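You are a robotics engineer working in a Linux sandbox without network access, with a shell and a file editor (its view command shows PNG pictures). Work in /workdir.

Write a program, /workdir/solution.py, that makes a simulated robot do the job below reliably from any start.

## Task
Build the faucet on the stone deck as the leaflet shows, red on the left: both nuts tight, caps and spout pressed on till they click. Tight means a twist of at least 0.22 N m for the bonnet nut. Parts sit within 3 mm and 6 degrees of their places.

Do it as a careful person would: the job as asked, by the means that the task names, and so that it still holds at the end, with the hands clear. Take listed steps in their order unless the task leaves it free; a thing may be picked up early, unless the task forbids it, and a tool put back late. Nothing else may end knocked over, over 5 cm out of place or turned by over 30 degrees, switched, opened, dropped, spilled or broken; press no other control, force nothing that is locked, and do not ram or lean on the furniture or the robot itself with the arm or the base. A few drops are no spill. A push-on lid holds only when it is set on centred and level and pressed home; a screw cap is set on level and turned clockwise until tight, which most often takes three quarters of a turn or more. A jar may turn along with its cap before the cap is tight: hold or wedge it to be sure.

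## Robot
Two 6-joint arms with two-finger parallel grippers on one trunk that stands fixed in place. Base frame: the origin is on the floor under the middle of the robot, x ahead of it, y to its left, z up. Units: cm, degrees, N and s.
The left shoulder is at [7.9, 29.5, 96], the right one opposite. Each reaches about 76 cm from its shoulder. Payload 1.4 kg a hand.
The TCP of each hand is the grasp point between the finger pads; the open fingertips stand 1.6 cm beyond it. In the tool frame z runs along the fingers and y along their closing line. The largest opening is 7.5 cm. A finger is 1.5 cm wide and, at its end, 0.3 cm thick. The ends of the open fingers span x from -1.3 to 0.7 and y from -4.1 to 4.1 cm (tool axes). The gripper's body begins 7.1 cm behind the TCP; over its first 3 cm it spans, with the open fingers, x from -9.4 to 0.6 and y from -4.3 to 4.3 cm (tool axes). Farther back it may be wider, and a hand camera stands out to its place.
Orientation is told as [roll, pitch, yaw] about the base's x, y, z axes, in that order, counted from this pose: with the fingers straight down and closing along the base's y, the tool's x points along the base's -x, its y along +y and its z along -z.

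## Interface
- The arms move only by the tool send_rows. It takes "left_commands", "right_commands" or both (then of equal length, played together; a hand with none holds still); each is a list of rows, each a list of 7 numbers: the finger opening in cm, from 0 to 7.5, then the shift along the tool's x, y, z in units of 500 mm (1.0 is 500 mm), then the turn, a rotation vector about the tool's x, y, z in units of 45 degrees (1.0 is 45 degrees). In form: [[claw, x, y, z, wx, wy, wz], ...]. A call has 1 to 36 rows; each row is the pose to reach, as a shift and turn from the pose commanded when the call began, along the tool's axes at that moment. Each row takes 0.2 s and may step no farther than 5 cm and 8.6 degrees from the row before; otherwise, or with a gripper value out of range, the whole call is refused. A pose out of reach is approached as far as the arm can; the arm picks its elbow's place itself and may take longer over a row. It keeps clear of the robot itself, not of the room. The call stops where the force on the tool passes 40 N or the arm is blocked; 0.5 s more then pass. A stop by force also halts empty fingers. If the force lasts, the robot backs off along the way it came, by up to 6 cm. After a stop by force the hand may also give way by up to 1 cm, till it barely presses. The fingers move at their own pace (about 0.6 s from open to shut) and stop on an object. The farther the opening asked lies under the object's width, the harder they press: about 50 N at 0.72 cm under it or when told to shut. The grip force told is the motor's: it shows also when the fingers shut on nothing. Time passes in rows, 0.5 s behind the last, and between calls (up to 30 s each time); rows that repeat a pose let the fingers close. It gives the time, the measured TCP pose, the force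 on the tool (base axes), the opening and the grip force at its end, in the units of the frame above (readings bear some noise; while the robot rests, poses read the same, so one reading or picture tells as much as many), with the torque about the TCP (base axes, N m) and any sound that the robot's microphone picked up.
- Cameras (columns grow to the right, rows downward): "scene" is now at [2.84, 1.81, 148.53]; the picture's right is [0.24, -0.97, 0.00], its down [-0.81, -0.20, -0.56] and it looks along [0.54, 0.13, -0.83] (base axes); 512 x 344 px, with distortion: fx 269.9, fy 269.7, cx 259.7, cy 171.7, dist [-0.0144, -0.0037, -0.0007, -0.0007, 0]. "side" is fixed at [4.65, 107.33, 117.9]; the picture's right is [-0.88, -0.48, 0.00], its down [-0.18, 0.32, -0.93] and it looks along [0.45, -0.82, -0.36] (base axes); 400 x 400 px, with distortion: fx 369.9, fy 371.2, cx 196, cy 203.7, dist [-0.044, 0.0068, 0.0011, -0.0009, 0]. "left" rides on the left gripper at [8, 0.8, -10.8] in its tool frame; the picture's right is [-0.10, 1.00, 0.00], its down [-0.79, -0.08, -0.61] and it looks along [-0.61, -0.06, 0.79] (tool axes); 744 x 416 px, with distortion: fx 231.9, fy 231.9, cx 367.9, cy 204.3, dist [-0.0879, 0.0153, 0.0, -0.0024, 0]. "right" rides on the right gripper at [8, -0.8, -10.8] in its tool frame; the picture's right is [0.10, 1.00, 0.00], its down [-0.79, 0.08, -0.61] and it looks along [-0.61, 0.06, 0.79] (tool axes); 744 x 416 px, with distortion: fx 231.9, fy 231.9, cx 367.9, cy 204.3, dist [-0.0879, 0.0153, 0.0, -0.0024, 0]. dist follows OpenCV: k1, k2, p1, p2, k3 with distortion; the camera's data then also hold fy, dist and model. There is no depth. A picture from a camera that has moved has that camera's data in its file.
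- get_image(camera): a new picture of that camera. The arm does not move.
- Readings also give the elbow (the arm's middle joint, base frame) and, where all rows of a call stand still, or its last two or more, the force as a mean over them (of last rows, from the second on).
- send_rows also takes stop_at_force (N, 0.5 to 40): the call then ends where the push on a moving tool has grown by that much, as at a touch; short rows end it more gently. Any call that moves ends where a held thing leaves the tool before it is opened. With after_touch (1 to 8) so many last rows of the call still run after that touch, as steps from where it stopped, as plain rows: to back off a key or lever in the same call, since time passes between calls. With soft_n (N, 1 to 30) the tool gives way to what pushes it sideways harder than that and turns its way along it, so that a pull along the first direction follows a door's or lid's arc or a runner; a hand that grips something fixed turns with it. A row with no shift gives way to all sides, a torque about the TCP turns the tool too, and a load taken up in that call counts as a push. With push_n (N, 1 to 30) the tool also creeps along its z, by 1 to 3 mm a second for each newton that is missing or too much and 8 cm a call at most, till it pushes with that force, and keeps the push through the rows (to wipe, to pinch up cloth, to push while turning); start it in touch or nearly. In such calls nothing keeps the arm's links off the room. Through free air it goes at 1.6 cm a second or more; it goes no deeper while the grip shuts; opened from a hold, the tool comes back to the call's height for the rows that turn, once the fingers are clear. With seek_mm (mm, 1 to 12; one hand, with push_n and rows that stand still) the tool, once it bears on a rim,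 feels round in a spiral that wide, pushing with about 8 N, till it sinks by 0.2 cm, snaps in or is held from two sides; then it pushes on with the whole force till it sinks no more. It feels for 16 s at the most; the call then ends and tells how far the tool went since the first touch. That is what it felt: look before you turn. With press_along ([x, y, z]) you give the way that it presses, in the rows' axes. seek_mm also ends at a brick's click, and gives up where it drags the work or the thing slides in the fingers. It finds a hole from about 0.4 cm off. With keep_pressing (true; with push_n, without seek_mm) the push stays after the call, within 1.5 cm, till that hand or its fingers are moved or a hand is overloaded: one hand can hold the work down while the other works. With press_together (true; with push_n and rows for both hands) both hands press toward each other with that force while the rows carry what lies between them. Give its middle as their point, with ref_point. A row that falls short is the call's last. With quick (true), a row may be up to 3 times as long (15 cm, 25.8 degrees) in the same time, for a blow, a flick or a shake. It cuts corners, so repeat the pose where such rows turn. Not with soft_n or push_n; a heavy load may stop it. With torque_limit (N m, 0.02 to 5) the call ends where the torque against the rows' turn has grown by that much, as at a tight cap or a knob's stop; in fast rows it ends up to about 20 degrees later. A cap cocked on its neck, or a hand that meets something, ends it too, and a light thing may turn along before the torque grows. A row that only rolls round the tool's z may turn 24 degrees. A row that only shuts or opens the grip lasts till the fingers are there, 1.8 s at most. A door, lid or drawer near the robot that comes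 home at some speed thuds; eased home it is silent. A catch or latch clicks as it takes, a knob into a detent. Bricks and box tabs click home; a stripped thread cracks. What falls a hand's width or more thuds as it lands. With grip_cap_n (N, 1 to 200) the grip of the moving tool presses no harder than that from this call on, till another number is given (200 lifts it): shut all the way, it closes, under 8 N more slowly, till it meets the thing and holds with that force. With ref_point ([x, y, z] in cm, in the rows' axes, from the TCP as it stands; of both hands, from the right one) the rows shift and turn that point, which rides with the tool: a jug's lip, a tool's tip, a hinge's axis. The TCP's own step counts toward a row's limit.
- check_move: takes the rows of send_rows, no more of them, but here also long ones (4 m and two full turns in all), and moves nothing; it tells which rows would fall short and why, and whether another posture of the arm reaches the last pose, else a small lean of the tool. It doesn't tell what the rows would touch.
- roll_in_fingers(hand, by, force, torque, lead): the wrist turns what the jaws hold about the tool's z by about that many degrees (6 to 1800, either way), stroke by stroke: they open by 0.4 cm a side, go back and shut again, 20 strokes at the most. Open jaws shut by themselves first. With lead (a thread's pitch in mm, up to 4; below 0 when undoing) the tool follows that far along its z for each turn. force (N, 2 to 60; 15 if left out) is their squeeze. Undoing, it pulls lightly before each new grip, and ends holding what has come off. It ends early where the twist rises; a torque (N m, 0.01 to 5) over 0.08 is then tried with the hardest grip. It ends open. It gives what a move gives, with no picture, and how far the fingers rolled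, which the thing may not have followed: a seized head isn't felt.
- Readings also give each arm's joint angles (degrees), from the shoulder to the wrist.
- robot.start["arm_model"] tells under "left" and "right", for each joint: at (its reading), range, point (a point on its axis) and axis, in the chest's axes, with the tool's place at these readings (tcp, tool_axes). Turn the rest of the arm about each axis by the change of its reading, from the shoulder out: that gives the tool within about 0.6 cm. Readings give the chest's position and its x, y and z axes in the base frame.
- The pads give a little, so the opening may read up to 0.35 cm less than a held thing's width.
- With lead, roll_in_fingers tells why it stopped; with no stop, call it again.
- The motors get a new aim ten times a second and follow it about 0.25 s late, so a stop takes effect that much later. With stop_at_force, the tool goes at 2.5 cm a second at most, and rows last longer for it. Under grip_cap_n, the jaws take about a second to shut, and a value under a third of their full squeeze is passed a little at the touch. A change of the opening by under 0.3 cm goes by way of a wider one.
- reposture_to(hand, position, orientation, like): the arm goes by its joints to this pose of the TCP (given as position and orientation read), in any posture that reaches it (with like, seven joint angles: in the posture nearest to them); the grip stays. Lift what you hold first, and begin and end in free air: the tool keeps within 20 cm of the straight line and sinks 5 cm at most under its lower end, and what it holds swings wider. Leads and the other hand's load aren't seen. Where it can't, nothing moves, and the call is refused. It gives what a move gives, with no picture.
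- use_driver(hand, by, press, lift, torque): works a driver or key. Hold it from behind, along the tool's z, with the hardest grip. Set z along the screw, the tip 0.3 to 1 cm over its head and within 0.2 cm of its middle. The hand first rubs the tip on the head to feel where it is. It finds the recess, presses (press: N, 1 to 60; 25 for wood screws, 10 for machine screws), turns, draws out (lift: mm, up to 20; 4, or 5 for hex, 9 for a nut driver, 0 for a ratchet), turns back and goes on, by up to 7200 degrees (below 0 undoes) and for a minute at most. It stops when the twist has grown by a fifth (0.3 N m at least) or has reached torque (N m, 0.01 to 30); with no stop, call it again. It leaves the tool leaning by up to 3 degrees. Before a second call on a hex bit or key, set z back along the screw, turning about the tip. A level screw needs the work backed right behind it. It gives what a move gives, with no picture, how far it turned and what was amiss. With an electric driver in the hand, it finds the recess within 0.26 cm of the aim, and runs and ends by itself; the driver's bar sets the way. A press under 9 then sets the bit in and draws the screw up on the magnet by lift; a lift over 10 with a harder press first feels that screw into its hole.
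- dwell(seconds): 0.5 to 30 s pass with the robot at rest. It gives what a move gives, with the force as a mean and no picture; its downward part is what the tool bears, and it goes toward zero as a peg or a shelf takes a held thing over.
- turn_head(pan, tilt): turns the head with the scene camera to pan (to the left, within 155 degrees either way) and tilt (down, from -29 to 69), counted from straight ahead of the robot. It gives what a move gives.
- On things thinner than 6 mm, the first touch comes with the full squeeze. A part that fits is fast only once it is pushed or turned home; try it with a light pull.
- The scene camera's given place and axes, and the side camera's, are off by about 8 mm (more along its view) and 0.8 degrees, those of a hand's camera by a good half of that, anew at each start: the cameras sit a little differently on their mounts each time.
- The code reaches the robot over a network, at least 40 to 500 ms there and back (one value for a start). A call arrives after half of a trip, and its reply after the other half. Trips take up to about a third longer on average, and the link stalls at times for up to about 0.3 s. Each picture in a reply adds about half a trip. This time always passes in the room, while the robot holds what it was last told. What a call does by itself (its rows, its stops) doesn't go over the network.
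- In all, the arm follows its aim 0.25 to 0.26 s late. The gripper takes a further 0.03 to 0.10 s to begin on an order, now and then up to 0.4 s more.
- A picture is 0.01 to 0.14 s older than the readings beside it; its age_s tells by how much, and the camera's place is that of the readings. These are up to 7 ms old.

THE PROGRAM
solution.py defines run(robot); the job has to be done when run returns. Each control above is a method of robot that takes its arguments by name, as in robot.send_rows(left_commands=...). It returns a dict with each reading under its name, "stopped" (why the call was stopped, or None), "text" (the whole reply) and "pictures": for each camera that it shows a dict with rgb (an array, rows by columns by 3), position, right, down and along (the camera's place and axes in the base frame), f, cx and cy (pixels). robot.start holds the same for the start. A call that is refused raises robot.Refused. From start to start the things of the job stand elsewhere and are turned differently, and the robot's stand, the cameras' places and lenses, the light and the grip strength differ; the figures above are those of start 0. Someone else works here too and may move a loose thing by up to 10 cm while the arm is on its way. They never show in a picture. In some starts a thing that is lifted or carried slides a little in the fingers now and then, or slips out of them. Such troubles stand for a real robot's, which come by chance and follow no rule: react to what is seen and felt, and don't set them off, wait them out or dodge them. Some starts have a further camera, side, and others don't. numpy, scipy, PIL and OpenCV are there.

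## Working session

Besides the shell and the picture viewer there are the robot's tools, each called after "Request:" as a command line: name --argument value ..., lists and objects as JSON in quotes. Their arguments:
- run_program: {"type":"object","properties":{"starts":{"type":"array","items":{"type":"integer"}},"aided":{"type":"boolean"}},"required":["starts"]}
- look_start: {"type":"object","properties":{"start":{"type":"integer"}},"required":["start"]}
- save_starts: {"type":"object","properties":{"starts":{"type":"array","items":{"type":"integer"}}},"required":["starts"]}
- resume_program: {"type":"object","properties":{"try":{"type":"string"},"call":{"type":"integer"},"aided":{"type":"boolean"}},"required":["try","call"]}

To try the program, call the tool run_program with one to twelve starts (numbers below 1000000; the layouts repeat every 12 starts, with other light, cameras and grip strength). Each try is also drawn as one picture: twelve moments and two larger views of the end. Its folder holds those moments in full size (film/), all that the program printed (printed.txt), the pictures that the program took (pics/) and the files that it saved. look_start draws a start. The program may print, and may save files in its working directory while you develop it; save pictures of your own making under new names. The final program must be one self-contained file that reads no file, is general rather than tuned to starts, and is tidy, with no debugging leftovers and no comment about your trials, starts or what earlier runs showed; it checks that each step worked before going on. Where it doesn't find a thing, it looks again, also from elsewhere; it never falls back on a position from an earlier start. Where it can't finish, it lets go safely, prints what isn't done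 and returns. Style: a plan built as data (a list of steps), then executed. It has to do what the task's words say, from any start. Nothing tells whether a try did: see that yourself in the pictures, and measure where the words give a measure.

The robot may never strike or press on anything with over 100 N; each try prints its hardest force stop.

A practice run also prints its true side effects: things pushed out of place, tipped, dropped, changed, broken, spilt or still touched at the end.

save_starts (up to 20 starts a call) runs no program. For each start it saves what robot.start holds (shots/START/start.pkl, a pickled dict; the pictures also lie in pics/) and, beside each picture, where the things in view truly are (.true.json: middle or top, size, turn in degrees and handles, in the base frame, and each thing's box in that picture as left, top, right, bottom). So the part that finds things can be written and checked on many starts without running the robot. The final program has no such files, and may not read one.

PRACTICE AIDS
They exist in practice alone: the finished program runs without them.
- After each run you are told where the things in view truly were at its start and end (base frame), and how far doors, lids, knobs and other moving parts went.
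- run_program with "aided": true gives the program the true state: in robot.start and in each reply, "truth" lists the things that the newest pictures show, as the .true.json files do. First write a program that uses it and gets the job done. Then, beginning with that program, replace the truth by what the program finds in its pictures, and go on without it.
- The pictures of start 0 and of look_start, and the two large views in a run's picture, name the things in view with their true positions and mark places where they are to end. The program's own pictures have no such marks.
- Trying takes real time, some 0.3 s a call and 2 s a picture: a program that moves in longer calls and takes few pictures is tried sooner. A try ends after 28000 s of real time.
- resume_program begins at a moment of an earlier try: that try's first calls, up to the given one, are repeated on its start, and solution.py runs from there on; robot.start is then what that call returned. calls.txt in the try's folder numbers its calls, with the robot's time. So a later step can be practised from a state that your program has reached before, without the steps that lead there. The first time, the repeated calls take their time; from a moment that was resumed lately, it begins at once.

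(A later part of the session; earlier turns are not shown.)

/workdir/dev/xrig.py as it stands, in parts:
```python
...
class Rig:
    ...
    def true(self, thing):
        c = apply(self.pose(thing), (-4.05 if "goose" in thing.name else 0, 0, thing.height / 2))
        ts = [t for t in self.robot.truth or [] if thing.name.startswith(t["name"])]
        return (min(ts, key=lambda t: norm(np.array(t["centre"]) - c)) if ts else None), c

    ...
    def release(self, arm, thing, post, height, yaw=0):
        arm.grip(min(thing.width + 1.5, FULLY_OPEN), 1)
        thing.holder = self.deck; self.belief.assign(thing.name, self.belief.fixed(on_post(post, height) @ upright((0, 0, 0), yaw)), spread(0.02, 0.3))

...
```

```bash
cd /workdir && grep -v '^$' runs/012_start18/printed.txt | cut -c1-260 | sed -n 1,140p
```

```text
C /workdir/runs/012_start18
   saw faucet deck 0.72 step [-0.2   0.11  0.38  0.99  1.   -0.43] sd [1.48 1.4  1.86] -> [0.03 0.04 0.05]
   saw faucet deck 0.80 step [ 0.12  0.14  0.2   0.15 -0.37 -0.17] sd [0.19 0.19 0.22] -> [0.03 0.02 0.03]
   saw faucet deck 0.72 step [ 0.07 -0.14  0.01  0.13  0.04 -0.27] sd [0.17 0.15 0.2 ] -> [0.03 0.02 0.03]
   saw blue cartridge 0.71 step [ 0.05  0.1  -0.32  0.02 -2.66  0.03] sd [0.37 0.34 0.24] -> [0.08 0.01 0.1 ]
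   TRUE blue cartridge deck-frame centre [  5.33 -32.53   4.3 ] foot -6.2 tilt 0 yaw 41.0 | belief err [-0.09  0.07 -0.02] tilt 1.3
   saw blue cartridge 0.62 step [ 0.05  0.12 -0.22 -0.31  0.28  0.06] sd [0.23 0.13 0.16] -> [0.07 0.01 0.04]
   TRUE blue cartridge deck-frame centre [  5.33 -32.53   4.3 ] foot -6.2 tilt 0 yaw 41.0 | belief err [-0.06  0.13 -0.03] tilt 1.3
   crept, miss [-0.05 -0.06 -0.01]
   saw blue cartridge 0.62 step [ 0.15  0.01 -0.12 -0.19 -0.16 -0.01] sd [0.2  0.08 0.11] -> [0.05 0.01 0.02]
   TRUE blue cartridge deck-frame centre [  5.33 -32.53   4.3 ] foot -6.2 tilt 0 yaw 41.0 | belief err [-0.01  0.13 -0.04] tilt 1.4
grip 1.54 58.8 []
   centred by 0.06176020493226106 -0.31112329231395935
   saw blue cartridge 0.65 step [ 0.25  0.04 -0.11 -0.4   0.12  0.22] sd [0.22 0.05 0.11] -> [0.05 0.02 0.02]
   TRUE blue cartridge deck-frame centre [  5.33 -32.43   7.8 ] foot -2.7 tilt 0 yaw 41.0 | belief err [-0.01  0.16  0.08] tilt 0.9
   saw faucet deck 0.72 step [ 0.15 -0.11 -0.    0.01 -0.   -0.25] sd [0.13 0.13 0.16] -> [0.02 0.02 0.03]
   saw blue cartridge 0.61 step [ 0.18  0.13 -0.1   0.22 -0.13  0.22] sd [0.16 0.11 0.09] -> [0.04 0.03 0.02]
   TRUE blue cartridge deck-frame centre [ -1.45 -10.15  16.69] foot 6.1 tilt 2 yaw 66.0 | belief err [ 0.06  0.02 -0.09] tilt 0.9
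   saw faucet deck 0.77 step [ 0.04 -0.    0.04  0.08 -0.02 -0.12] sd [0.1  0.1  0.12] -> [0.02 0.02 0.02]
   saw blue cartridge 0.64 step [ 0.14  0.1  -0.07 -0.    0.11  0.09] sd [0.15 0.1  0.08] -> [0.04 0.03 0.02]
   TRUE blue cartridge deck-frame centre [ -1.35 -10.24  13.89] foot 3.4 tilt 1 yaw 66.0 | belief err [0.02 0.07 0.  ] tilt 0.7
   crept, miss [-0.03 -0.04 -0.03]
   saw faucet deck 0.71 step [-0.08  0.01 -0.06 -0.01  0.07 -0.02] sd [0.07 0.08 0.09] -> [0.02 0.02 0.02]
   saw blue cartridge 0.64 step [ 0.12  0.08 -0.06 -0.51  0.69  0.09] sd [0.15 0.1  0.08] -> [0.04 0.03 0.03]
   TRUE blue cartridge deck-frame centre [ -0.95 -10.23  13.09] foot 2.5 tilt 1 yaw 66.0 | belief err [ 0.07  0.14 -0.09] tilt 1.0
PRESS None [] foot [ 0.19  0.08 -0.22] [-3.4 -1.8 11.1] 1.54 t 38.9
   saw faucet deck 0.68 step [-0.07 -0.03 -0.14 -0.09  0.15 -0.02] sd [0.09 0.09 0.11] -> [0.02 0.02 0.02]
   TRUE blue cartridge deck-frame centre [ -0.85 -10.12  10.49] foot -0.0 tilt 1 yaw 66.0 | belief err [ 0.1   0.11 -0.07] tilt 0.6
   TRUE blue cartridge deck-frame centre [ -0.95 -10.13  10.49] foot -0.0 tilt 0 yaw 66.0 | belief err [-0.05 -0.07  0.01] tilt 0.0
CHECKPOINT blue_cartridge after call 31
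   saw tall handle base 2 0.85 step [-0.12 -0.24 -0.16  0.1  -0.43 -0.01] sd [0.38 0.33 0.28] -> [0.04 0.02 0.05]
   TRUE tall handle base 2 deck-frame centre [-18.52 -28.46   2.68] foot -6.2 tilt 0 yaw -10.0 | belief err [-0.06 -0.2  -0.01] tilt 0.3
   saw tall handle base 2 0.07 step [0.01 0.01 0.04 0.2  0.17 0.02] sd [0.25 0.13 0.17] -> [0.11 0.07 0.06]
   TRUE tall handle base 2 deck-frame centre [-14.62 -37.13   2.69] foot -6.2 tilt 0 yaw -14.0 | belief err [-3.66  8.6  -0.01] tilt 0.3
   crept, miss [-0.14 -0.03 -0.03]
   saw tall handle base 2 0.11 step [-0.07 -0.   -0.13 -0.45  0.24  0.05] sd [0.27 0.14 0.17] -> [0.1  0.05 0.03]
   TRUE tall handle base 2 deck-frame centre [-14.62 -37.13   2.69] foot -6.2 tilt 0 yaw -14.0 | belief err [-3.66  8.6  -0.01] tilt 0.3
grip 0.0 44.9 []
   centred by -0.03654370511650805 0.009139288702223032
   saw tall handle base 2 0.05 step [-0.15 -0.04 -0.12  0.35 -0.09 -0.25] sd [0.28 0.11 0.18] -> [0.09 0.04 0.05]
   TRUE tall handle base 2 deck-frame centre [-14.62 -37.13   2.69] foot -6.2 tilt 0 yaw -14.0 | belief err [-3.98  8.37  4.39] tilt 0.3
   saw faucet deck 0.79 step [ 0.08  0.06  0.03 -0.   -0.05  0.07] sd [0.13 0.13 0.15] -> [0.02 0.02 0.04]
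   saw tall handle base 2 0.11 step [-0.02  0.01 -0.03 -0.88 -0.45  0.  ] sd [0.25 0.16 0.18] -> [0.04 0.03 0.03]
   TRUE tall handle base 2 deck-frame centre [-21.01   8.58   2.25] foot -6.6 tilt 0 yaw 135.0 | belief err [ 18.74 -19.73  18.73] tilt 1.0
   saw faucet deck 0.78 step [-0.    0.   -0.02 -0.04  0.04 -0.01] sd [0.1  0.1  0.12] -> [0.02 0.02 0.03]
   saw tall handle base 2 0.16 step [ 0.25  0.2  -0.12 -2.08  0.62  1.14] sd [0.25 0.16 0.18] -> [0.04 0.03 0.03]
   TRUE tall handle base 2 deck-frame centre [-21.01   8.58   2.25] foot -6.6 tilt 0 yaw 135.0 | belief err [ 18.82 -19.69  16.35] tilt 0.9
   crept, miss [-1.51 -0.96 -0.84]
   saw faucet deck 0.66 step [-0.37 -0.12 -0.47 -0.38  0.6   0.17] sd [0.12 0.12 0.15] -> [0.02 0.02 0.02]
   saw tall handle base 2 0.12 step [-0.07 -0.04  0.05 -0.05 -0.41 -0.06] sd [0.25 0.16 0.19] -> [0.04 0.03 0.03]
   TRUE tall handle base 2 deck-frame centre [-21.01   8.58   2.25] foot -6.6 tilt 0 yaw 135.0 | belief err [ 20.65 -18.66  10.96] tilt 12.7
PRESS None [] foot [1.78 1.09 4.21] [10.1  5.6  9. ] 0.0 t 79.3
   saw faucet deck 0.68 step [-0.12 -0.04 -0.12 -0.1   0.19  0.05] sd [0.06 0.07 0.07] -> [0.02 0.02 0.02]
   TRUE tall handle base 2 deck-frame centre [-21.01   8.58   2.25] foot -6.6 tilt 0 yaw 135.0 | belief err [ 20.67 -18.61  10.94] tilt 13.4
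SEEK None ['the right tool went since the first touch: [0.19, 0.35, -0.38]'] foot [1.78 1.6  3.81] [ 2.9 -0.4  6.8] 0.0 t 96.9
   saw faucet deck 0.60 step [-0.37  0.25 -0.11 -0.01  0.23  0.35] sd [0.09 0.09 0.11] -> [0.02 0.02 0.02]
   TRUE tall handle base 2 deck-frame centre [-21.01   8.59   2.25] foot -6.6 tilt 0 yaw 135.0 | belief err [ 20.88 -18.26  10.55] tilt 11.7
   TRUE tall handle base 2 deck-frame centre [-21.01   8.59   2.25] foot -6.6 tilt 0 yaw 135.0 | belief err [ 19.35 -19.46   0.07] tilt 0.1
CHECKPOINT tall_handle_base_2 after call 64
   saw cross handle 2 0.71 step [ 0.18  0.5  -0.22  0.19  0.79 -0.18] sd [0.33 0.36 0.21] -> [0.02 0.06 0.06]
   TRUE cross handle 2 deck-frame centre [-20.32  -2.5    1.05] foot -6.6 tilt 0 yaw -66.0 | belief err [ 0.11  0.31 -0.01] tilt 0.4
   saw cross handle 2 0.64 step [ 0.04  0.24 -0.04  0.49 -0.4  -0.59] sd [0.14 0.21 0.15] -> [0.02 0.05 0.03]
   TRUE cross handle 2 deck-frame centre [-20.32  -2.49   1.05] foot -6.6 tilt 0 yaw -66.0 | belief err [ 0.12  0.39 -0.01] tilt 0.3
   crept, miss [-0.05 -0.08 -0.05]
   saw cross handle 2 0.62 step [-0.05  0.01  0.15 -0.87 -0.24  0.04] sd [0.1  0.19 0.11] -> [0.02 0.06 0.03]
   TRUE cross handle 2 deck-frame centre [-20.33  -2.49   1.05] foot -6.6 tilt 0 yaw -66.0 | belief err [ 0.08  0.37 -0.  ] tilt 0.2
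grip 2.82 55.5 []
   centred by -0.15069529491545341 -0.014187279367701732
   saw cross handle 2 0.59 step [ 0.17  0.46  0.27  5.56 -1.96  1.24] sd [0.08 0.19 0.12] -> [0.02 0.06 0.03]
   TRUE cross handle 2 deck-frame centre [-20.05  -1.88   5.04] foot -3.3 tilt 9 yaw -66.0 | belief err [-0.31 -0.    0.27] tilt 3.4
   saw faucet deck 0.78 step [ 0.03  0.21  0.15  0.13 -0.16  0.13] sd [0.13 0.12 0.15] -> [0.02 0.03 0.04]
   saw cross handle 2 0.63 step [ 0.21  0.17 -0.08  1.14 -1.78  1.15] sd [0.13 0.13 0.1 ] -> [0.03 0.04 0.03]
   TRUE cross handle 2 deck-frame centre [ -1.48 -10.25  19.67] foot 11.6 tilt 5 yaw -91.0 | belief err [-0.08 -0.14 -0.  ] tilt 0.3
   saw faucet deck 0.77 step [-0.03  0.04 -0.02 -0.02  0.08  0.04] sd [0.09 0.1  0.11] -> [0.02 0.02 0.03]
   saw cross handle 2 0.62 step [ 0.13  0.11 -0.07  0.46 -0.91  0.82] sd [0.12 0.12 0.1 ] -> [0.03 0.04 0.03]
   TRUE cross handle 2 deck-frame centre [ -1.29 -10.15  17.47] foot 9.4 tilt 5 yaw -92.0 | belief err [-0.12 -0.13 -0.05] tilt 0.3
   crept, miss [-0.01 -0.01 -0.  ]
   saw faucet deck 0.80 step [ 0.06 -0.04  0.04  0.04  0.   -0.08] sd [0.08 0.08 0.09] -> [0.02 0.02 0.03]
   saw cross handle 2 0.63 step [ 0.1   0.1  -0.05  0.83 -0.87 -0.4 ] sd [0.12 0.12 0.09] -> [0.03 0.03 0.02]
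   TRUE cross handle 2 deck-frame centre [-0.99 -9.94 15.87] foot 7.8 tilt 5 yaw -92.0 | belief err [-0.08 -0.15 -0.08] tilt 0.3
PRESS None [] foot [-0.1   0.05  4.63] [-4.2 -2.8  6.8] 2.81 t 129.2
   saw faucet deck 0.75 step [-0.11  0.09 -0.06 -0.07  0.12  0.06] sd [0.1  0.1  0.12] -> [0.02 0.02 0.03]
   TRUE cross handle 2 deck-frame centre [ -0.98 -10.13  12.47] foot 4.5 tilt 5 yaw -92.0 | belief err [-0.09 -0.04 -0.06] tilt 0.1
CLICK14 None [] foot [0.01 0.03 4.57] [-4.7 -3.9 15.3] 2.8 t 132.6
   TRUE cross handle 2 deck-frame centre [ -0.98 -10.13  12.47] foot 4.4 tilt 5 yaw -92.0 | belief err [-0.11 -0.02 -0.21] tilt 0.1
CLICK20 None [] foot [-0.    0.04  4.46] [-9.7 -7.4 17.3] 2.8 t 135.7
   TRUE cross handle 2 deck-frame centre [ -0.98 -10.13  12.47] foot 4.4 tilt 5 yaw -92.0 | belief err [-0.08  0.02 -0.27] tilt 0.2
CLICK28 None [] foot [-0.04  0.02  4.16] [-5.9 -5.4 27.9] 2.8 t 138.9
   TRUE cross handle 2 deck-frame centre [ -0.98 -10.13  12.47] foot 4.4 tilt 5 yaw -92.0 | belief err [-0.14  0.02 -0.58] tilt 0.3
   TRUE cross handle 2 deck-frame centre [ -0.98 -10.13  12.47] foot 4.8 tilt 0 yaw -94.0 | belief err [-0.02 -0.06 -0.37] tilt 0.1
CHECKPOINT cross_handle_2 after call 94
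   saw blue index cap 0.70 step [ 0.44 -0.09 -0.53  0.35 -0.67 -0.04] sd [0.37 0.32 0.21] -> [0.08 0.02 0.08]
   TRUE blue index cap deck-frame centre [ -7.82 -34.58   1.05] foot -6.2 tilt 0 yaw 102.0 | belief err [ 0.19 -0.12 -0.03] tilt 0.5
   saw blue index cap 0.36 step [ 0.38 -0.05 -0.23  0.8   2.47 -0.05] sd [0.24 0.11 0.15] -> [0.12 0.02 0.07]
   TRUE blue index cap deck-frame centre [ -7.82 -34.58   1.05] foot -6.2 tilt 0 yaw 102.0 | belief err [ 0.19 -0.12 -0.03] tilt 0.5
   crept, miss [-0.17 -0.07 -0.16]
   saw blue index cap 0.11 step [-0.18 -0.12  0.04 -0.77 -0.31  0.3 ] sd [0.24 0.11 0.14] -> [0.14 0.03 0.06]
   TRUE blue index cap deck-frame centre [ -7.82 -34.58   1.05] foot -6.2 tilt 0 yaw 102.0 | belief err [ 0.19 -0.12 -0.03] tilt 0.5
grip 2.06 58.5 []
   centred by 0.04109177922487099 0.1536442849846151
   saw blue index cap 0.60 step [-0.22 -0.01  0.07 -0.86  4.83 -0.15] sd [0.25 0.05 0.16] -> [0.07 0.02 0.04]
   TRUE blue index cap deck-frame centre [ -8.23 -34.6    5.35] foot -1.9 tilt 0 yaw 102.0 | belief err [ 0.06 -0.17 -0.  ] tilt 3.2
   saw faucet deck 0.70 step [ 0.16 -0.03  0.06  0.09 -0.12 -0.09] sd [0.13 0.12 0.15] -> [0.02 0.03 0.04]
   saw blue index cap 0.63 step [-0.   -0.02  0.01 -1.2   1.12 -0.01] sd [0.14 0.14 0.09] -> [0.06 0.06 0.04]
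   TRUE blue index cap deck-frame centre [ -1.59 -10.36  19.57] foot 12.2 tilt 2 yaw 139.0 | belief err [ 0.02 -0.13 -0.12] tilt 2.0
   saw faucet deck 0.68 step [ 0.08 -0.02  0.05  0.09 -0.06 -0.06] sd [0.1  0.1  0.12] -> [0.02 0.03 0.03]
   saw blue index cap 0.61 step [ 0.01 -0.02  0.01 -1.38  0.1   0.09] sd [0.14 0.13 0.08] -> [0.06 0.06 0.03]
   TRUE blue index cap deck-frame centre [ -1.48 -10.35  16.77] foot 9.4 tilt 3 yaw 139.0 | belief err [-0.05 -0.12 -0.02] tilt 1.7
   crept, miss [-0.09 -0.04 -0.08]
   saw faucet deck 0.67 step [-0.01  0.04  0.02  0.05  0.01  0.02] sd [0.08 0.09 0.1 ] -> [0.02 0.03 0.03]
   saw blue index cap 0.61 step [-0.03 -0.05  0.02 -0.87  0.16  0.12] sd [0.13 0.13 0.08] -> [0.06 0.06 0.04]
   TRUE blue index cap deck-frame centre [ -0.89 -10.03  15.67] foot 8.2 tilt 3 yaw 139.0 | belief err [-0.03 -0.1  -0.11] tilt 1.8
PRESS None [] foot [0.51 0.32 6.92] [ 0.7  0.2 12.9] 2.06 t 170.6
   saw faucet deck 0.62 step [-0.08 -0.01 -0.09 -0.12  0.17  0.04] sd [0.09 0.09 0.11] -> [0.02 0.02 0.03]
   TRUE blue index cap deck-frame centre [-0.5  -9.72 14.57] foot 7.1 tilt 4 yaw 139.0 | belief err [-0.02 -0.08 -0.19] tilt 0.3
CLICK14 None [] foot [0.6  0.41 6.9 ] [-7.2 -4.4 13.9] 2.06 t 174.0
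   TRUE blue index cap deck-frame centre [-0.4  -9.72 14.57] foot 7.1 tilt 4 yaw 139.0 | belief err [-0.09 -0.02 -0.27] tilt 0.2
CLICK20 None [] foot [0.59 0.49 6.76] [-7.2 -4.9 22.2] 2.06 t 177.1
   TRUE blue index cap deck-frame centre [-0.4  -9.72 14.57] foot 7.1 tilt 4 yaw 139.0 | belief err [-0.07  0.09 -0.42] tilt 0.6
CLICK28 None ['heard: snap'] foot [0.63 0.67 5.92] [-10.8  -7.4  28.2] 2.06 t 180.2
   TRUE blue index cap deck-frame centre [-0.31 -9.51 14.47] foot 7.0 tilt 4 yaw 141.0 | belief err [-0.13  0.01 -1.16] tilt 1.2
   TRUE blue index cap deck-frame centre [ -0.99 -10.14  14.37] foot 7.0 tilt 0 yaw 140.0 | belief err [-0.01 -0.06 -0.02] tilt 0.1
CHECKPOINT blue_index_cap after call 124
```

```bash
cd /workdir && grep -v '^$' runs/012_start6/printed.txt | cut -c1-260 | sed -n 1,170p
```

```text
B /workdir/runs/012_start6
   saw faucet deck 0.78 step [ 0.23 -0.17  0.17 -0.22 -0.61  0.54] sd [1.48 1.31 1.56] -> [0.03 0.02 0.04]
   saw faucet deck 0.75 step [ 0.02 -0.3   0.34 -0.22 -0.37 -0.42] sd [0.19 0.16 0.19] -> [0.03 0.03 0.04]
   saw faucet deck 0.78 step [ 0.11 -0.03  0.1  -0.01 -0.3   0.03] sd [0.16 0.14 0.18] -> [0.03 0.02 0.03]
   saw spout gasket 0.90 step [-0.4   0.38  0.17  0.06  0.28  0.08] sd [0.37 0.33 0.21] -> [0.05 0.02 0.04]
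   TRUE spout gasket deck-frame centre [-0.02 35.42  1.5 ] foot -5.3 tilt 0 yaw -90.0 | belief err [-0.25  0.33  0.01] tilt 0.2
   saw spout gasket 0.80 step [-0.26  0.24 -0.08  0.99 -0.57  0.2 ] sd [0.23 0.12 0.16] -> [0.05 0.02 0.03]
   TRUE spout gasket deck-frame centre [-0.02 35.43  1.49] foot -5.3 tilt 0 yaw -90.0 | belief err [-0.33  0.45  0.  ] tilt 0.4
   crept, miss [-0.14 -0.01 -0.08]
   saw spout gasket 0.74 step [-0.01  0.03 -0.06  0.12  0.01  0.09] sd [0.21 0.09 0.12] -> [0.05 0.01 0.02]
   TRUE spout gasket deck-frame centre [-0.02 35.43  1.49] foot -5.3 tilt 0 yaw -90.0 | belief err [-0.32  0.46  0.  ] tilt 0.4
grip 5.26 9.6 []
   centred by -0.10211277140415424 0.3548925322323954
   saw spout gasket 0.72 step [ 0.34  0.09 -0.01  0.96  0.74  0.23] sd [0.2  0.06 0.11] -> [0.07 0.02 0.03]
   TRUE spout gasket deck-frame centre [ 0.08 35.43  5.09] foot -1.8 tilt 1 yaw -93.0 | belief err [-0.36  0.56  0.14] tilt 0.4
   saw faucet deck 0.71 step [ 0.2  -0.04 -0.01 -0.26 -0.19  0.02] sd [0.13 0.13 0.14] -> [0.02 0.01 0.02]
   saw spout gasket 0.57 step [-0.28  0.17 -0.   -0.55 -1.87 -0.46] sd [0.17 0.1  0.08] -> [0.06 0.04 0.03]
   TRUE spout gasket deck-frame centre [-1.28 -0.03 16.3 ] foot 9.3 tilt 3 yaw -133.0 | belief err [-0.34  0.25  0.46] tilt 0.2
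   saw faucet deck 0.75 step [ 0.04 -0.02 -0.04 -0.1   0.01 -0.02] sd [0.08 0.08 0.09] -> [0.02 0.01 0.02]
   saw spout gasket 0.59 step [-0.15  0.09 -0.02 -0.9  -0.76 -0.16] sd [0.16 0.1  0.08] -> [0.06 0.03 0.03]
   TRUE spout gasket deck-frame centre [-0.98 -0.12 13.8 ] foot 6.8 tilt 3 yaw -133.0 | belief err [-0.34  0.21  0.44] tilt 0.2
   crept, miss [-0.08  0.03 -0.11]
   saw faucet deck 0.76 step [ 0.03  0.02 -0.02 -0.09  0.01  0.02] sd [0.07 0.07 0.08] -> [0.02 0.01 0.02]
   saw spout gasket 0.59 step [-0.21  0.14  0.14 -1.21 -2.89 -0.49] sd [0.16 0.09 0.08] -> [0.06 0.04 0.03]
   TRUE spout gasket deck-frame centre [-0.68 -0.31 12.61] foot 5.6 tilt 3 yaw -133.0 | belief err [-0.36  0.3   0.49] tilt 0.9
PRESS None [] foot [ 0.24 -0.07  6.  ] [-2.1 -0.4  6.1] 5.26 t 39.0
   saw faucet deck 0.75 step [-0.02 -0.01 -0.06 -0.05  0.06 -0.02] sd [0.06 0.05 0.06] -> [0.02 0.01 0.01]
   TRUE spout gasket deck-frame centre [-0.48 -0.3  12.51] foot 4.9 tilt 12 yaw -133.0 | belief err [-0.37  0.27  0.41] tilt 1.5
SEEK None ['the left tool went since the first touch: [-0.16, 0.17, -0.4]'] foot [0.16 0.13 5.58] [-6.1  2.3  5.5] 5.26 t 56.3
   saw faucet deck 0.75 step [-0.02  0.08 -0.12  0.06  0.17  0.01] sd [0.09 0.09 0.1 ] -> [0.02 0.01 0.01]
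   TRUE spout gasket deck-frame centre [-0.68 -0.11 12.11] foot 3.7 tilt 29 yaw -131.0 | belief err [-0.27  0.2   0.41] tilt 4.9
   TRUE spout gasket deck-frame centre [-0.68 -0.11 12.01] foot 2.8 tilt 47 yaw -133.0 | belief err [-0.31  0.12 -1.46] tilt 0.1
CHECKPOINT spout_gasket after call 33
   saw low spout base 0.82 step [-0.8   0.45  0.64  0.61  0.34 -0.07] sd [0.37 0.33 0.21] -> [0.05 0.04 0.04]
   TRUE low spout base deck-frame centre [-14.77  37.03   1.4 ] foot -6.2 tilt 0 yaw 10.0 | belief err [-0.49  0.46  0.03] tilt 0.3
   saw low spout base 0.80 step [-0.5  -0.11  0.07  0.15  1.79 -0.24] sd [0.23 0.13 0.15] -> [0.05 0.03 0.02]
   TRUE low spout base deck-frame centre [-14.77  37.03   1.41] foot -6.2 tilt 0 yaw 10.0 | belief err [-0.65  0.45  0.04] tilt 0.9
   crept, miss [-0.07  0.01  0.03]
   saw low spout base 0.75 step [-0.13 -0.14 -0.06 -0.72  1.11 -0.4 ] sd [0.21 0.1  0.11] -> [0.05 0.02 0.02]
   TRUE low spout base deck-frame centre [-14.77  37.03   1.41] foot -6.2 tilt 0 yaw 10.0 | belief err [-0.64  0.41  0.04] tilt 1.2
grip 5.36 9.6 []
   centred by 0.06389058039801807 0.08325113190724251
   saw low spout base 0.80 step [-0.02  0.03  0.02  0.27  1.27  0.16] sd [0.19 0.08 0.11] -> [0.04 0.02 0.02]
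   TRUE low spout base deck-frame centre [-15.18  37.22   5.41] foot -2.3 tilt 1 yaw 10.0 | belief err [-0.73  0.4   0.16] tilt 2.6
   saw faucet deck 0.53 step [ 0.12  0.01  0.08 -0.13 -0.13  0.17] sd [0.11 0.12 0.13] -> [0.02 0.01 0.02]
   saw low spout base 0.71 step [-0.09  0.07  0.02  1.18  0.55 -0.24] sd [0.16 0.1  0.08] -> [0.04 0.03 0.02]
   TRUE low spout base deck-frame centre [-1.28 -0.12 17.22] foot 9.5 tilt 0 yaw -40.0 | belief err [-0.54  0.36  0.16] tilt 2.1
   saw faucet deck 0.56 step [ 0.03 -0.05 -0.02 -0.1  -0.02  0.02] sd [0.09 0.09 0.1 ] -> [0.02 0.01 0.02]
   saw low spout base 0.73 step [-0.25  0.18  0.07  0.76  0.32 -1.05] sd [0.16 0.1  0.07] -> [0.05 0.03 0.02]
   TRUE low spout base deck-frame centre [-1.09 -0.02 14.92] foot 7.2 tilt 1 yaw -40.0 | belief err [-0.57  0.32  0.21] tilt 1.4
   crept, miss [-0.03  0.04 -0.08]
   saw faucet deck 0.59 step [ 0.   -0.06  0.04 -0.08 -0.05 -0.02] sd [0.07 0.08 0.09] -> [0.02 0.01 0.02]
   saw low spout base 0.74 step [-0.03  0.06  0.02  0.    0.54  0.16] sd [0.16 0.09 0.07] -> [0.05 0.03 0.02]
   TRUE low spout base deck-frame centre [-0.38 -0.3  13.62] foot 5.9 tilt 1 yaw -40.0 | belief err [-0.64  0.35  0.18] tilt 1.7
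PRESS None [] foot [ 1.3  -0.44  2.48] [-1.6  0.7  7.6] 5.26 t 88.8
   saw faucet deck 0.60 step [-0.06 -0.11 -0.12 -0.07  0.15 -0.22] sd [0.09 0.09 0.11] -> [0.02 0.01 0.01]
   TRUE low spout base deck-frame centre [ 0.93 -0.66  9.82] foot 0.2 tilt 94 yaw -146.0 | belief err [-0.67  0.37  0.42] tilt 1.4
   TRUE low spout base deck-frame centre [ 1.01 -0.05  9.72] foot -0.3 tilt 90 yaw -108.0 | belief err [-2.01  0.12 -1.87] tilt 0.0
CHECKPOINT low_spout_base after call 57
   saw faucet deck 0.44 step [ 0.    0.16 -0.53 -1.09 -0.5   0.48] sd [1.48 1.4  1.86] -> [0.04 0.06 0.07]
   saw faucet deck 0.61 step [-0.04  0.2   0.4   1.07  0.54 -0.37] sd [1.47 1.46 1.93] -> [0.03 0.02 0.04]
   saw faucet deck 0.51 step [ 0.06 -0.13 -0.03 -0.01  0.12 -0.08] sd [0.18 0.17 0.21] -> [0.03 0.03 0.03]
   saw lift rod 0.57 step [-0.54 -0.27  0.09 -0.5  -1.52 -0.02] sd [0.43 0.34 0.34] -> [0.19 0.02 0.14]
   TRUE lift rod deck-frame centre [-11.5  -40.91   5.13] foot -6.2 tilt 0 yaw -91.0 | belief err [-0.36 -0.22  0.  ] tilt 0.9
   saw lift rod 0.38 step [-0.43 -0.03  0.13 -0.05  0.29  0.02] sd [0.28 0.11 0.2 ] -> [0.2  0.02 0.04]
   TRUE lift rod deck-frame centre [-11.5  -40.91   5.13] foot -6.2 tilt 0 yaw -91.0 | belief err [-0.36 -0.22  0.  ] tilt 0.9
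   crept, miss [0.04 0.   0.06]
   saw lift rod 0.37 step [-0.45 -0.01 -0.41 -0.45  1.42  0.12] sd [0.29 0.11 0.21] -> [0.2  0.02 0.02]
   TRUE lift rod deck-frame centre [-11.5  -40.91   5.13] foot -6.2 tilt 0 yaw -91.0 | belief err [-0.36 -0.22  0.  ] tilt 0.9
grip 0.47 59.4 []
   centred by 0.00856688171398539 0.04155158626485683
   saw lift rod 0.49 step [-0.52 -0.02 -0.37  0.15  1.74  1.58] sd [0.32 0.05 0.22] -> [0.19 0.02 0.03]
   TRUE lift rod deck-frame centre [-11.29 -40.9    9.13] foot -2.2 tilt 1 yaw -91.0 | belief err [-0.66 -0.28 -0.1 ] tilt 0.6
   saw faucet deck 0.69 step [ 0.17  0.1   0.18  0.36 -0.13  0.02] sd [0.2  0.19 0.23] -> [0.03 0.04 0.04]
   saw lift rod 0.53 step [ 0.46  0.35 -0.13 -0.73  0.06 -1.72] sd [0.19 0.16 0.1 ] -> [0.12 0.11 0.03]
   TRUE lift rod deck-frame centre [ 3.69  0.23 17.62] foot 6.2 tilt 2 yaw -50.0 | belief err [-0.29 -0.33 -0.22] tilt 2.4
   saw faucet deck 0.64 step [ 0.08 -0.01 -0.06  0.15  0.12 -0.07] sd [0.12 0.12 0.15] -> [0.02 0.03 0.03]
   saw lift rod 0.49 step [ 0.32  0.26 -0.09 -0.64  0.07 -0.11] sd [0.17 0.15 0.09] -> [0.11 0.1  0.02]
   TRUE lift rod deck-frame centre [ 3.79  0.24 15.62] foot 4.2 tilt 1 yaw -50.0 | belief err [-0.23 -0.22 -0.2 ] tilt 1.5
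   crept, miss [-0.66 -0.45 -1.01]
   saw faucet deck 0.70 step [-0.13  0.05 -0.2  -0.03  0.31  0.04] sd [0.1  0.11 0.13] -> [0.02 0.03 0.03]
   saw lift rod 0.51 step [ 0.2   0.15 -0.06 -0.13  0.9  -0.17] sd [0.17 0.14 0.08] -> [0.1  0.09 0.02]
   TRUE lift rod deck-frame centre [ 4.58  0.56 16.12] foot 4.8 tilt 2 yaw -51.0 | belief err [-0.09 -0.14 -0.17] tilt 0.3
PRESS None [] foot [0.05 0.1  2.56] [3.9 2.9 9.4] 0.47 t 132.3
   saw faucet deck 0.57 step [-0.05  0.02 -0.09  0.03  0.14  0.02] sd [0.08 0.08 0.1 ] -> [0.02 0.03 0.03]
   TRUE lift rod deck-frame centre [ 3.99  0.14 14.22] foot 2.9 tilt 1 yaw -51.0 | belief err [-0.04 -0.04 -0.22] tilt 1.2
   TRUE lift rod deck-frame centre [ 3.8  -0.06 11.32] foot -0.0 tilt 0 yaw -60.0 | belief err [0.01 0.06 2.93] tilt 0.0
CHECKPOINT lift_rod after call 88
   saw white rod cap 0.51 step [ 0.33 -0.35 -0.38 -1.92 -1.55 -0.08] sd [0.38 0.32 0.19] -> [0.09 0.02 0.07]
   TRUE white rod cap deck-frame centre [ -4.31 -49.87   1.12] foot -6.6 tilt 0 yaw -178.0 | belief err [ 0.11 -0.28 -0.03] tilt 1.3
   saw white rod cap 0.41 step [ 0.34  0.   -0.11  0.39  0.17 -0.  ] sd [0.25 0.12 0.15] -> [0.08 0.02 0.03]
   TRUE white rod cap deck-frame centre [ -4.31 -49.87   1.13] foot -6.6 tilt 0 yaw -178.0 | belief err [ 0.23 -0.27 -0.04] tilt 1.2
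   crept, miss [-0.06  0.05  0.01]
   saw white rod cap 0.29 step [ 0.19 -0.18  0.02 -1.2  -0.68 -0.01] sd [0.21 0.09 0.1 ] -> [0.09 0.02 0.02]
   TRUE white rod cap deck-frame centre [ -4.31 -49.87   1.13] foot -6.6 tilt 0 yaw -178.0 | belief err [ 0.23 -0.27 -0.04] tilt 1.2
grip 1.58 58.7 []
   centred by -0.04601935172767392 0.3548071672032339
   saw white rod cap 0.29 step [ 0.04 -0.    0.04  0.92  2.42 -0.09] sd [0.22 0.07 0.12] -> [0.07 0.02 0.02]
   TRUE white rod cap deck-frame centre [ -4.8  -50.08   5.23] foot -2.5 tilt 0 yaw -178.0 | belief err [ 0.22 -0.38  0.03] tilt 1.3
   saw faucet deck 0.67 step [-0.03  0.01 -0.05 -0.    0.11  0.03] sd [0.13 0.13 0.15] -> [0.03 0.03 0.04]
   saw white rod cap 0.20 step [-0.35 -0.28  0.24 -4.37  4.6   0.07] sd [0.18 0.15 0.12] -> [0.06 0.05 0.02]
   TRUE white rod cap deck-frame centre [ 3.01 -0.59 21.21] foot 13.5 tilt 1 yaw -126.0 | belief err [ 0.26  0.11 -0.18] tilt 0.4
   saw faucet deck 0.63 step [-0.02  0.04  0.08  0.1   0.03  0.08] sd [0.1  0.1  0.12] -> [0.02 0.03 0.03]
   saw white rod cap 0.17 step [-0.15 -0.13  0.16 -4.86  5.78  0.31] sd [0.18 0.15 0.13] -> [0.05 0.05 0.02]
   TRUE white rod cap deck-frame centre [ 3.02 -0.69 17.61] foot 9.8 tilt 3 yaw -126.0 | belief err [ 0.17  0.16 -0.18] tilt 2.4
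   crept, miss [-0.39 -0.24 -0.98]
   saw faucet deck 0.68 step [-0.03 -0.05 -0.1  -0.08  0.15  0.01] sd [0.11 0.12 0.14] -> [0.02 0.03 0.03]
   saw white rod cap 0.19 step [-0.33 -0.28  0.24 -3.12  6.56 -0.17] sd [0.18 0.15 0.12] -> [0.06 0.05 0.02]
   TRUE white rod cap deck-frame centre [ 3.89  0.04 18.81] foot 11.0 tilt 1 yaw -126.0 | belief err [ 0.17  0.12 -0.25] tilt 0.4
PRESS None [] foot [0.19 0.17 9.15] [5.7 4.7 6.8] 1.58 t 163.3
   saw faucet deck 0.63 step [-0.04 -0.01 -0.07 -0.02  0.17 -0.  ] sd [0.1  0.1  0.12] -> [0.02 0.03 0.03]
   TRUE white rod cap deck-frame centre [ 3.79 -0.06 17.21] foot 9.5 tilt 1 yaw -126.0 | belief err [ 0.2   0.19 -0.25] tilt 0.4
SEEK stopped in row 5 (right hand): it sank and bears again, or is held from two sides; the commanded pose is now the measured one ['the right tool went since the first touch: [0.04, 0.31, -0.93]', 'stopped in row 5 (right hand): it sank and bears again, or is
   saw faucet deck 0.59 step [-0.14  0.22 -0.03  0.08  0.05  0.23] sd [0.1  0.11 0.13] -> [0.02 0.03 0.02]
   TRUE white rod cap deck-frame centre [ 3.88  0.34 16.32] foot 8.5 tilt 2 yaw -126.0 | belief err [ 0.17  0.06 -0.2 ] tilt 2.8
CLICK14 None [] foot [0.61 0.74 7.77] [-1.4 -2.7 14.8] 1.58 t 173.7
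   TRUE white rod cap deck-frame centre [ 4.18  0.45 16.02] foot 8.3 tilt 3 yaw -126.0 | belief err [ 0.11  0.22 -0.52] tilt 4.4
CLICK20 None [] foot [0.64 0.8  7.57] [-7.  -5.7 20.4] 1.58 t 176.6
   TRUE white rod cap deck-frame centre [ 4.28  0.45 16.02] foot 8.3 tilt 2 yaw -126.0 | belief err [ 0.03  0.26 -0.73] tilt 5.0
CLICK28 None ['heard: snap'] foot [0.69 0.85 6.7 ] [-13.6 -10.4  27.2] 1.58 t 179.4
   TRUE white rod cap deck-frame centre [ 4.37  0.56 16.02] foot 8.3 tilt 1 yaw -127.0 | belief err [-0.02  0.22 -1.61] tilt 5.6
   TRUE white rod cap deck-frame centre [ 3.6  -0.17 16.12] foot 8.4 tilt 2 yaw -127.0 | belief err [ 0.21  0.16 -0.12] tilt 0.0
CHECKPOINT white_rod_cap after call 120
   saw gooseneck spout 0.44 step [-0.   -0.1  -0.05  1.65 -1.6   2.42] sd [0.37 0.37 0.22] -> [0.02 0.03 0.04]
   TRUE gooseneck spout deck-frame centre [  0.35 -40.2    7.42] foot -6.3 tilt 0 yaw -91.0 | belief err [-0.05 -0.28 -0.06] tilt 1.1
   saw gooseneck spout 0.28 step [ 0.01 -0.16 -0.31 -1.85  0.45 -1.67] sd [0.15 0.19 0.15] -> [0.01 0.04 0.02]
   TRUE gooseneck spout deck-frame centre [  0.35 -40.2    7.42] foot -6.3 tilt 1 yaw -92.0 | belief err [-0.05 -0.28 -0.06] tilt 1.1
creep: ['stopped in row 2 (right hand): the force on the tool passed its limit at 40 N (the readings are from after the stop); the commanded pose is now the measured one']
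   crept, miss [-0.88 -1.9  -3.04]
   saw gooseneck spout 0.30 step [ 0.13  0.26 -0.25  0.03 -0.7   0.51] sd [0.16 0.2  0.13] -> [0.02 0.03 0.02]
   TRUE gooseneck spout deck-frame centre [  0.36 -40.5    7.42] foot -6.3 tilt 3 yaw -91.0 | belief err [-0.05  0.02 -0.06] tilt 1.1
grip 0.0 45.5 []
   centred by 1.5881731443562228 -7.05188367075637
   saw gooseneck spout 0.11 step [ 0.03  0.17 -0.18  2.48 -0.19  0.12] sd [0.15 0.25 0.15] -> [0.02 0.04 0.02]
   TRUE gooseneck spout deck-frame centre [  0.35 -40.7    7.41] foot -6.3 tilt 0 yaw -86.0 | belief err [-1.66  0.53  3.03] tilt 5.9
   saw faucet deck 0.33 step [ 0.04 -0.02  0.02  0.13 -0.01 -0.09] sd [0.13 0.12 0.15] -> [0.04 0.04 0.04]
   saw gooseneck spout 0.08 step [-0.11 -0.14 -0.1   0.62 -0.91  0.46] sd [0.17 0.23 0.15] -> [0.03 0.06 0.03]
   TRUE gooseneck spout deck-frame centre [  0.35 -40.7    7.41] foot -6.3 tilt 0 yaw -86.0 | belief err [-3.75 40.83 13.31] tilt 3.8
   saw faucet deck 0.60 step [ 0.11 -0.07  0.07  0.24 -0.03 -0.16] sd [0.12 0.12 0.15] -> [0.03 0.03 0.03]
   saw gooseneck spout 0.09 step [-0.25 -0.33  0.06  1.83 -2.19 -0.33] sd [0.17 0.23 0.15] -> [0.02 0.06 0.04]
   TRUE gooseneck spout deck-frame centre [  0.35 -40.7    7.41] foot -6.3 tilt 0 yaw -86.0 | belief err [-3.87 40.77 10.64] tilt 3.9
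   crept, miss [-0.77 -0.52 -1.06]
   saw faucet deck 0.33 step [ 0.37 -0.16  0.29 -0.07 -0.39 -0.25] sd [0.12 0.12 0.14] -> [0.06 0.04 0.04]
   saw gooseneck spout 0.09 step [-0.15 -0.22  0.02  0.54 -1.37  0.3 ] sd [0.17 0.23 0.15] -> [0.03 0.06 0.04]
   TRUE gooseneck spout deck-frame centre [  0.35 -40.7    7.41] foot -6.3 tilt 0 yaw -86.0 | belief err [-3.22 41.75 13.39] tilt 2.0
PRESS None [] foot [0.14 0.24 1.19] [1.  0.3 3.7] 0.0 t 209.3
   saw faucet deck 0.57 step [-0.17  0.19 -0.05  0.1   0.09  0.2 ] sd [0.11 0.11 0.14] -> [0.02 0.02 0.02]
   TRUE gooseneck spout deck-frame centre [  0.34 -40.7    7.42] foot -6.3 tilt 0 yaw -86.0 | belief err [-3.54 41.41  7.46] tilt 3.3
CLICK14 None [] foot [ 0.02  0.17 -4.72] [ 1.1 -0.8  3.9] 0.0 t 212.3
   TRUE gooseneck spout deck-frame centre [  0.34 -40.7    7.42] foot -6.3 tilt 0 yaw -86.0 | belief err [-3.76 41.6   1.67] tilt 3.2
CLICK20 None [] foot [ 3.08  3.18 -7.09] [-0.4  1.2 11.9] 0.0 t 215.2
   TRUE gooseneck spout deck-frame centre [  0.34 -40.7    7.42] foot -6.3 tilt 0 yaw -86.0 | belief err [-1.52 43.88 -1.24] tilt 5.7
CLICK28 None [] foot [ 3.33  3.57 -8.29] [ 0.1  2.  28.6] 0.0 t 218.0
   TRUE gooseneck spout deck-frame centre [  0.34 -40.7    7.42] foot -6.3 tilt 0 yaw -86.0 | belief err [-1.42 44.15 -2.51] tilt 7.1
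   TRUE gooseneck spout deck-frame centre [  0.34 -40.7    7.42] foot -6.3 tilt 0 yaw -86.0 | belief err [-4.04 40.86 -0.1 ] tilt 0.1
CHECKPOINT gooseneck_spout after call 150
```

```bash
cd /workdir
python3 - <<'EOF'
import json,glob
f=sorted(glob.glob('/workdir/shots/6/pics/*.true.json'))
print(f)
d=json.load(open(f[0])); print(d.keys())
th={}
for x in f:
    for t in json.load(open(x))['things']: th[t['name'],tuple(t['centre'])]=t
for t in th.values(): print({k:v for k,v in t.items() if k!='box'})
EOF
cat dev/cal.py | head -50
```

```text
['/workdir/shots/6/pics/000_left.true.json', '/workdir/shots/6/pics/000_right.true.json', '/workdir/shots/6/pics/000_scene.true.json', '/workdir/shots/6/pics/000_side.true.json']
dict_keys(['time_s', 'things'])
{'name': 'faucet deck', 'centre': [53.8, 8.1, 80.2], 'size': [32.0, 13.0, 12.4], 'yaw': -92.0, 'tilt': 0, 'foot_top_z': [74.0, 86.4]}
{'name': 'red cartridge', 'centre': [32.0, 48.6, 78.3], 'size': [2.6, 2.6, 7.8], 'yaw': 73.0, 'tilt': 0, 'foot_top_z': [74.4, 82.2]}
{'name': 'tall handle base', 'centre': [33.1, 17.4, 76.3], 'size': [5.4, 5.4, 4.7], 'yaw': 135.0, 'tilt': 0, 'foot_top_z': [74.0, 78.7]}
{'name': 'cross handle', 'centre': [58.2, 30.8, 75.6], 'size': [6.8, 6.8, 2.2], 'yaw': -152.0, 'tilt': 3, 'foot_top_z': [74.3, 76.8]}
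{'name': 'blue cartridge', 'centre': [58.0, -24.6, 78.3], 'size': [2.6, 2.6, 7.8], 'yaw': 41.0, 'tilt': 0, 'foot_top_z': [74.4, 82.2]}
{'name': 'tall handle base', 'centre': [34.3, -19.7, 76.7], 'size': [5.4, 5.4, 4.7], 'yaw': -10.0, 'tilt': 0, 'foot_top_z': [74.4, 79.1]}
{'name': 'cross handle', 'centre': [33.4, 6.3, 75.1], 'size': [6.8, 6.8, 2.2], 'yaw': -66.0, 'tilt': 0, 'foot_top_z': [74.0, 76.2]}
{'name': 'spout gasket', 'centre': [55.0, 43.5, 75.5], 'size': [5.6, 5.3, 0.5], 'yaw': -90.0, 'tilt': 0, 'foot_top_z': [75.3, 75.8]}
{'name': 'low spout base', 'centre': [40.3, 45.6, 75.4], 'size': [5.4, 5.1, 2.1], 'yaw': 10.0, 'tilt': 0, 'foot_top_z': [74.4, 76.5]}
{'name': 'lift rod', 'centre': [40.9, -32.4, 79.1], 'size': [0.6, 0.6, 9.5], 'yaw': -91.0, 'tilt': 0, 'foot_top_z': [74.4, 83.9]}
{'name': 'bonnet nut', 'centre': [45.0, 37.0, 75.3], 'size': [3.8, 3.6, 1.8], 'yaw': 37.0, 'tilt': 0, 'foot_top_z': [74.4, 76.2]}
{'name': 'red index cap', 'centre': [39.1, 55.3, 74.8], 'size': [2.2, 2.2, 1.5], 'yaw': -152.0, 'tilt': 0, 'foot_top_z': [74.0, 75.5]}
{'name': 'bonnet nut', 'centre': [51.2, -22.3, 75.3], 'size': [3.8, 3.6, 1.8], 'yaw': -138.0, 'tilt': 0, 'foot_top_z': [74.4, 76.2]}
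{'name': 'blue index cap', 'centre': [44.8, -26.2, 75.1], 'size': [2.2, 2.2, 1.5], 'yaw': 102.0, 'tilt': 0, 'foot_top_z': [74.4, 75.9]}
{'name': 'gooseneck spout', 'centre': [52.8, -32.1, 81.4], 'size': [2.9, 11.0, 14.0], 'yaw': -91.0, 'tilt': 0, 'foot_top_z': [74.3, 88.4]}
{'name': 'white rod cap', 'centre': [47.8, -41.6, 75.1], 'size': [1.8, 1.8, 2.2], 'yaw': -178.0, 'tilt': 0, 'foot_top_z': [74.0, 76.2]}
import sys,pickle; sys.path.insert(0,'dev')
from vis import *
from scipy.optimize import least_squares
np.set_printoptions(precision=2,suppress=True,linewidth=200)
def calibrate(build,dims,free,views,poses,iters=(5,3,2,1.5,1.5),tiltw=0.3,verbose=True):
    """fit the named dimensions and one pose per view"""
    dims=dict(dims); poses=[p.copy() for p in poses]; d0=dict(dims)
    def geo(d,T,v):
        eye=apply(inv(T),v.eye); S=build(d); E=[s.edges(eye,0.2,True) for s in S]
        P=np.vstack([e[0] for e in E]); D=np.vstack([e[1] for e in E]); return S,eye,P,D
    def mod(T,x): return frame(T[:3,3]+x[:3],turn(x[3:])@T[:3,:3])
    for reach in iters:
        M=[]
        for v,T in zip(views,poses):
            S,eye,P,D=geo(dims,T,v); uv=v.project(apply(T,P)); t=unit(v.project(apply(T,P+0.02*D))-uv); n=np.c_[t[:,1],-t[:,0]]
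            ok=visible(P,eye,S)&v.within(uv,6)
            s,g=profiles(v,uv,n,reach); gg=g*np.exp(-0.5*(s/reach/0.8)**2)
            pk=np.zeros_like(g,bool); pk[:,1:-1]=(g[:,1:-1]>=g[:,2:])&(g[:,1:-1]>g[:,:-2]); k=np.clip(np.argmax(gg*pk,1),1,len(s)-2); i=np.arange(len(k))
            a,b,c=g[i,k-1],g[i,k],g[i,k+1]; off=s[k]+0.25*np.clip(0.5*(a-c)/np.minimum(a-2*b+c,-1e-6),-1,1)
            w=ok*pk[i,k]*np.clip((b-5)/30,0,1); M.append((uv+off[:,None]*n,n,w))
        def res(x):
            d=dict(dims); d.update(zip(free,x[:len(free)])); out=[[(d[k]-d0[k])*1.0 for k in free]]
            for j,(v,T,(m,n,w)) in enumerate(zip(views,poses,M)):
                y=x[len(free)+6*j:][:6]; T2=mod(T,y); P=geo(d,T2,v)[2]
                out+= [((v.project(apply(T2,P))-m)*n).sum(1)*w, y[3:]*tiltw]
            return np.concatenate(out)
        x=least_squares(res,np.r_[[dims[k] for k in free],np.zeros(6*len(views))],loss='cauchy',f_scale=0.25*reach,max_nfev=12).x
        dims.update(zip(free,x[:len(free)])); poses=[mod(T,x[len(free)+6*j:][:6]) for j,T in enumerate(poses)]
    if verbose:
        print({k:round(float(dims[k]),2) for k in free})
        for T in poses: print('  ',T[:3,3],Rot.from_matrix(T[:3,:3]).as_euler('xyz',degrees=True))
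    return dims,poses
def show(build,d,v,T,zoom=6,pad=8):
    eye=apply(inv(T),v.eye); S=build(d); E=[s.edges(eye,0.2) for s in S]; P=np.vstack([e[0] for e in E])
    uv=v.project(apply(T,P[visible(P,eye,S)])); uv=uv[v.within(uv)]
    return overlay(v,uv,np.r_[uv.min(0)-pad,uv.max(0)+pad],zoom)
def tile(ims,W=1500):
    rows=[];row=[];w=0
    for im in ims:
        if row and w+im.shape[1]>W: rows.append(row);row=[];w=0
        row.append(im);w+=im.shape[1]
    rows.append(row); out=[]
    W=max(sum(i.shape[1] for i in r) for r in rows)
    for r in rows:
        h=max(i.shape[0] for i in r); x=np.hstack([np.pad(i,((0,h-i.shape[0]),(0,0),(0,0))) for i in r]); out.append(np.pad(x,((0,0),(0,W-x.shape[1]),(0,0))))
    return np.vstack(out)
```

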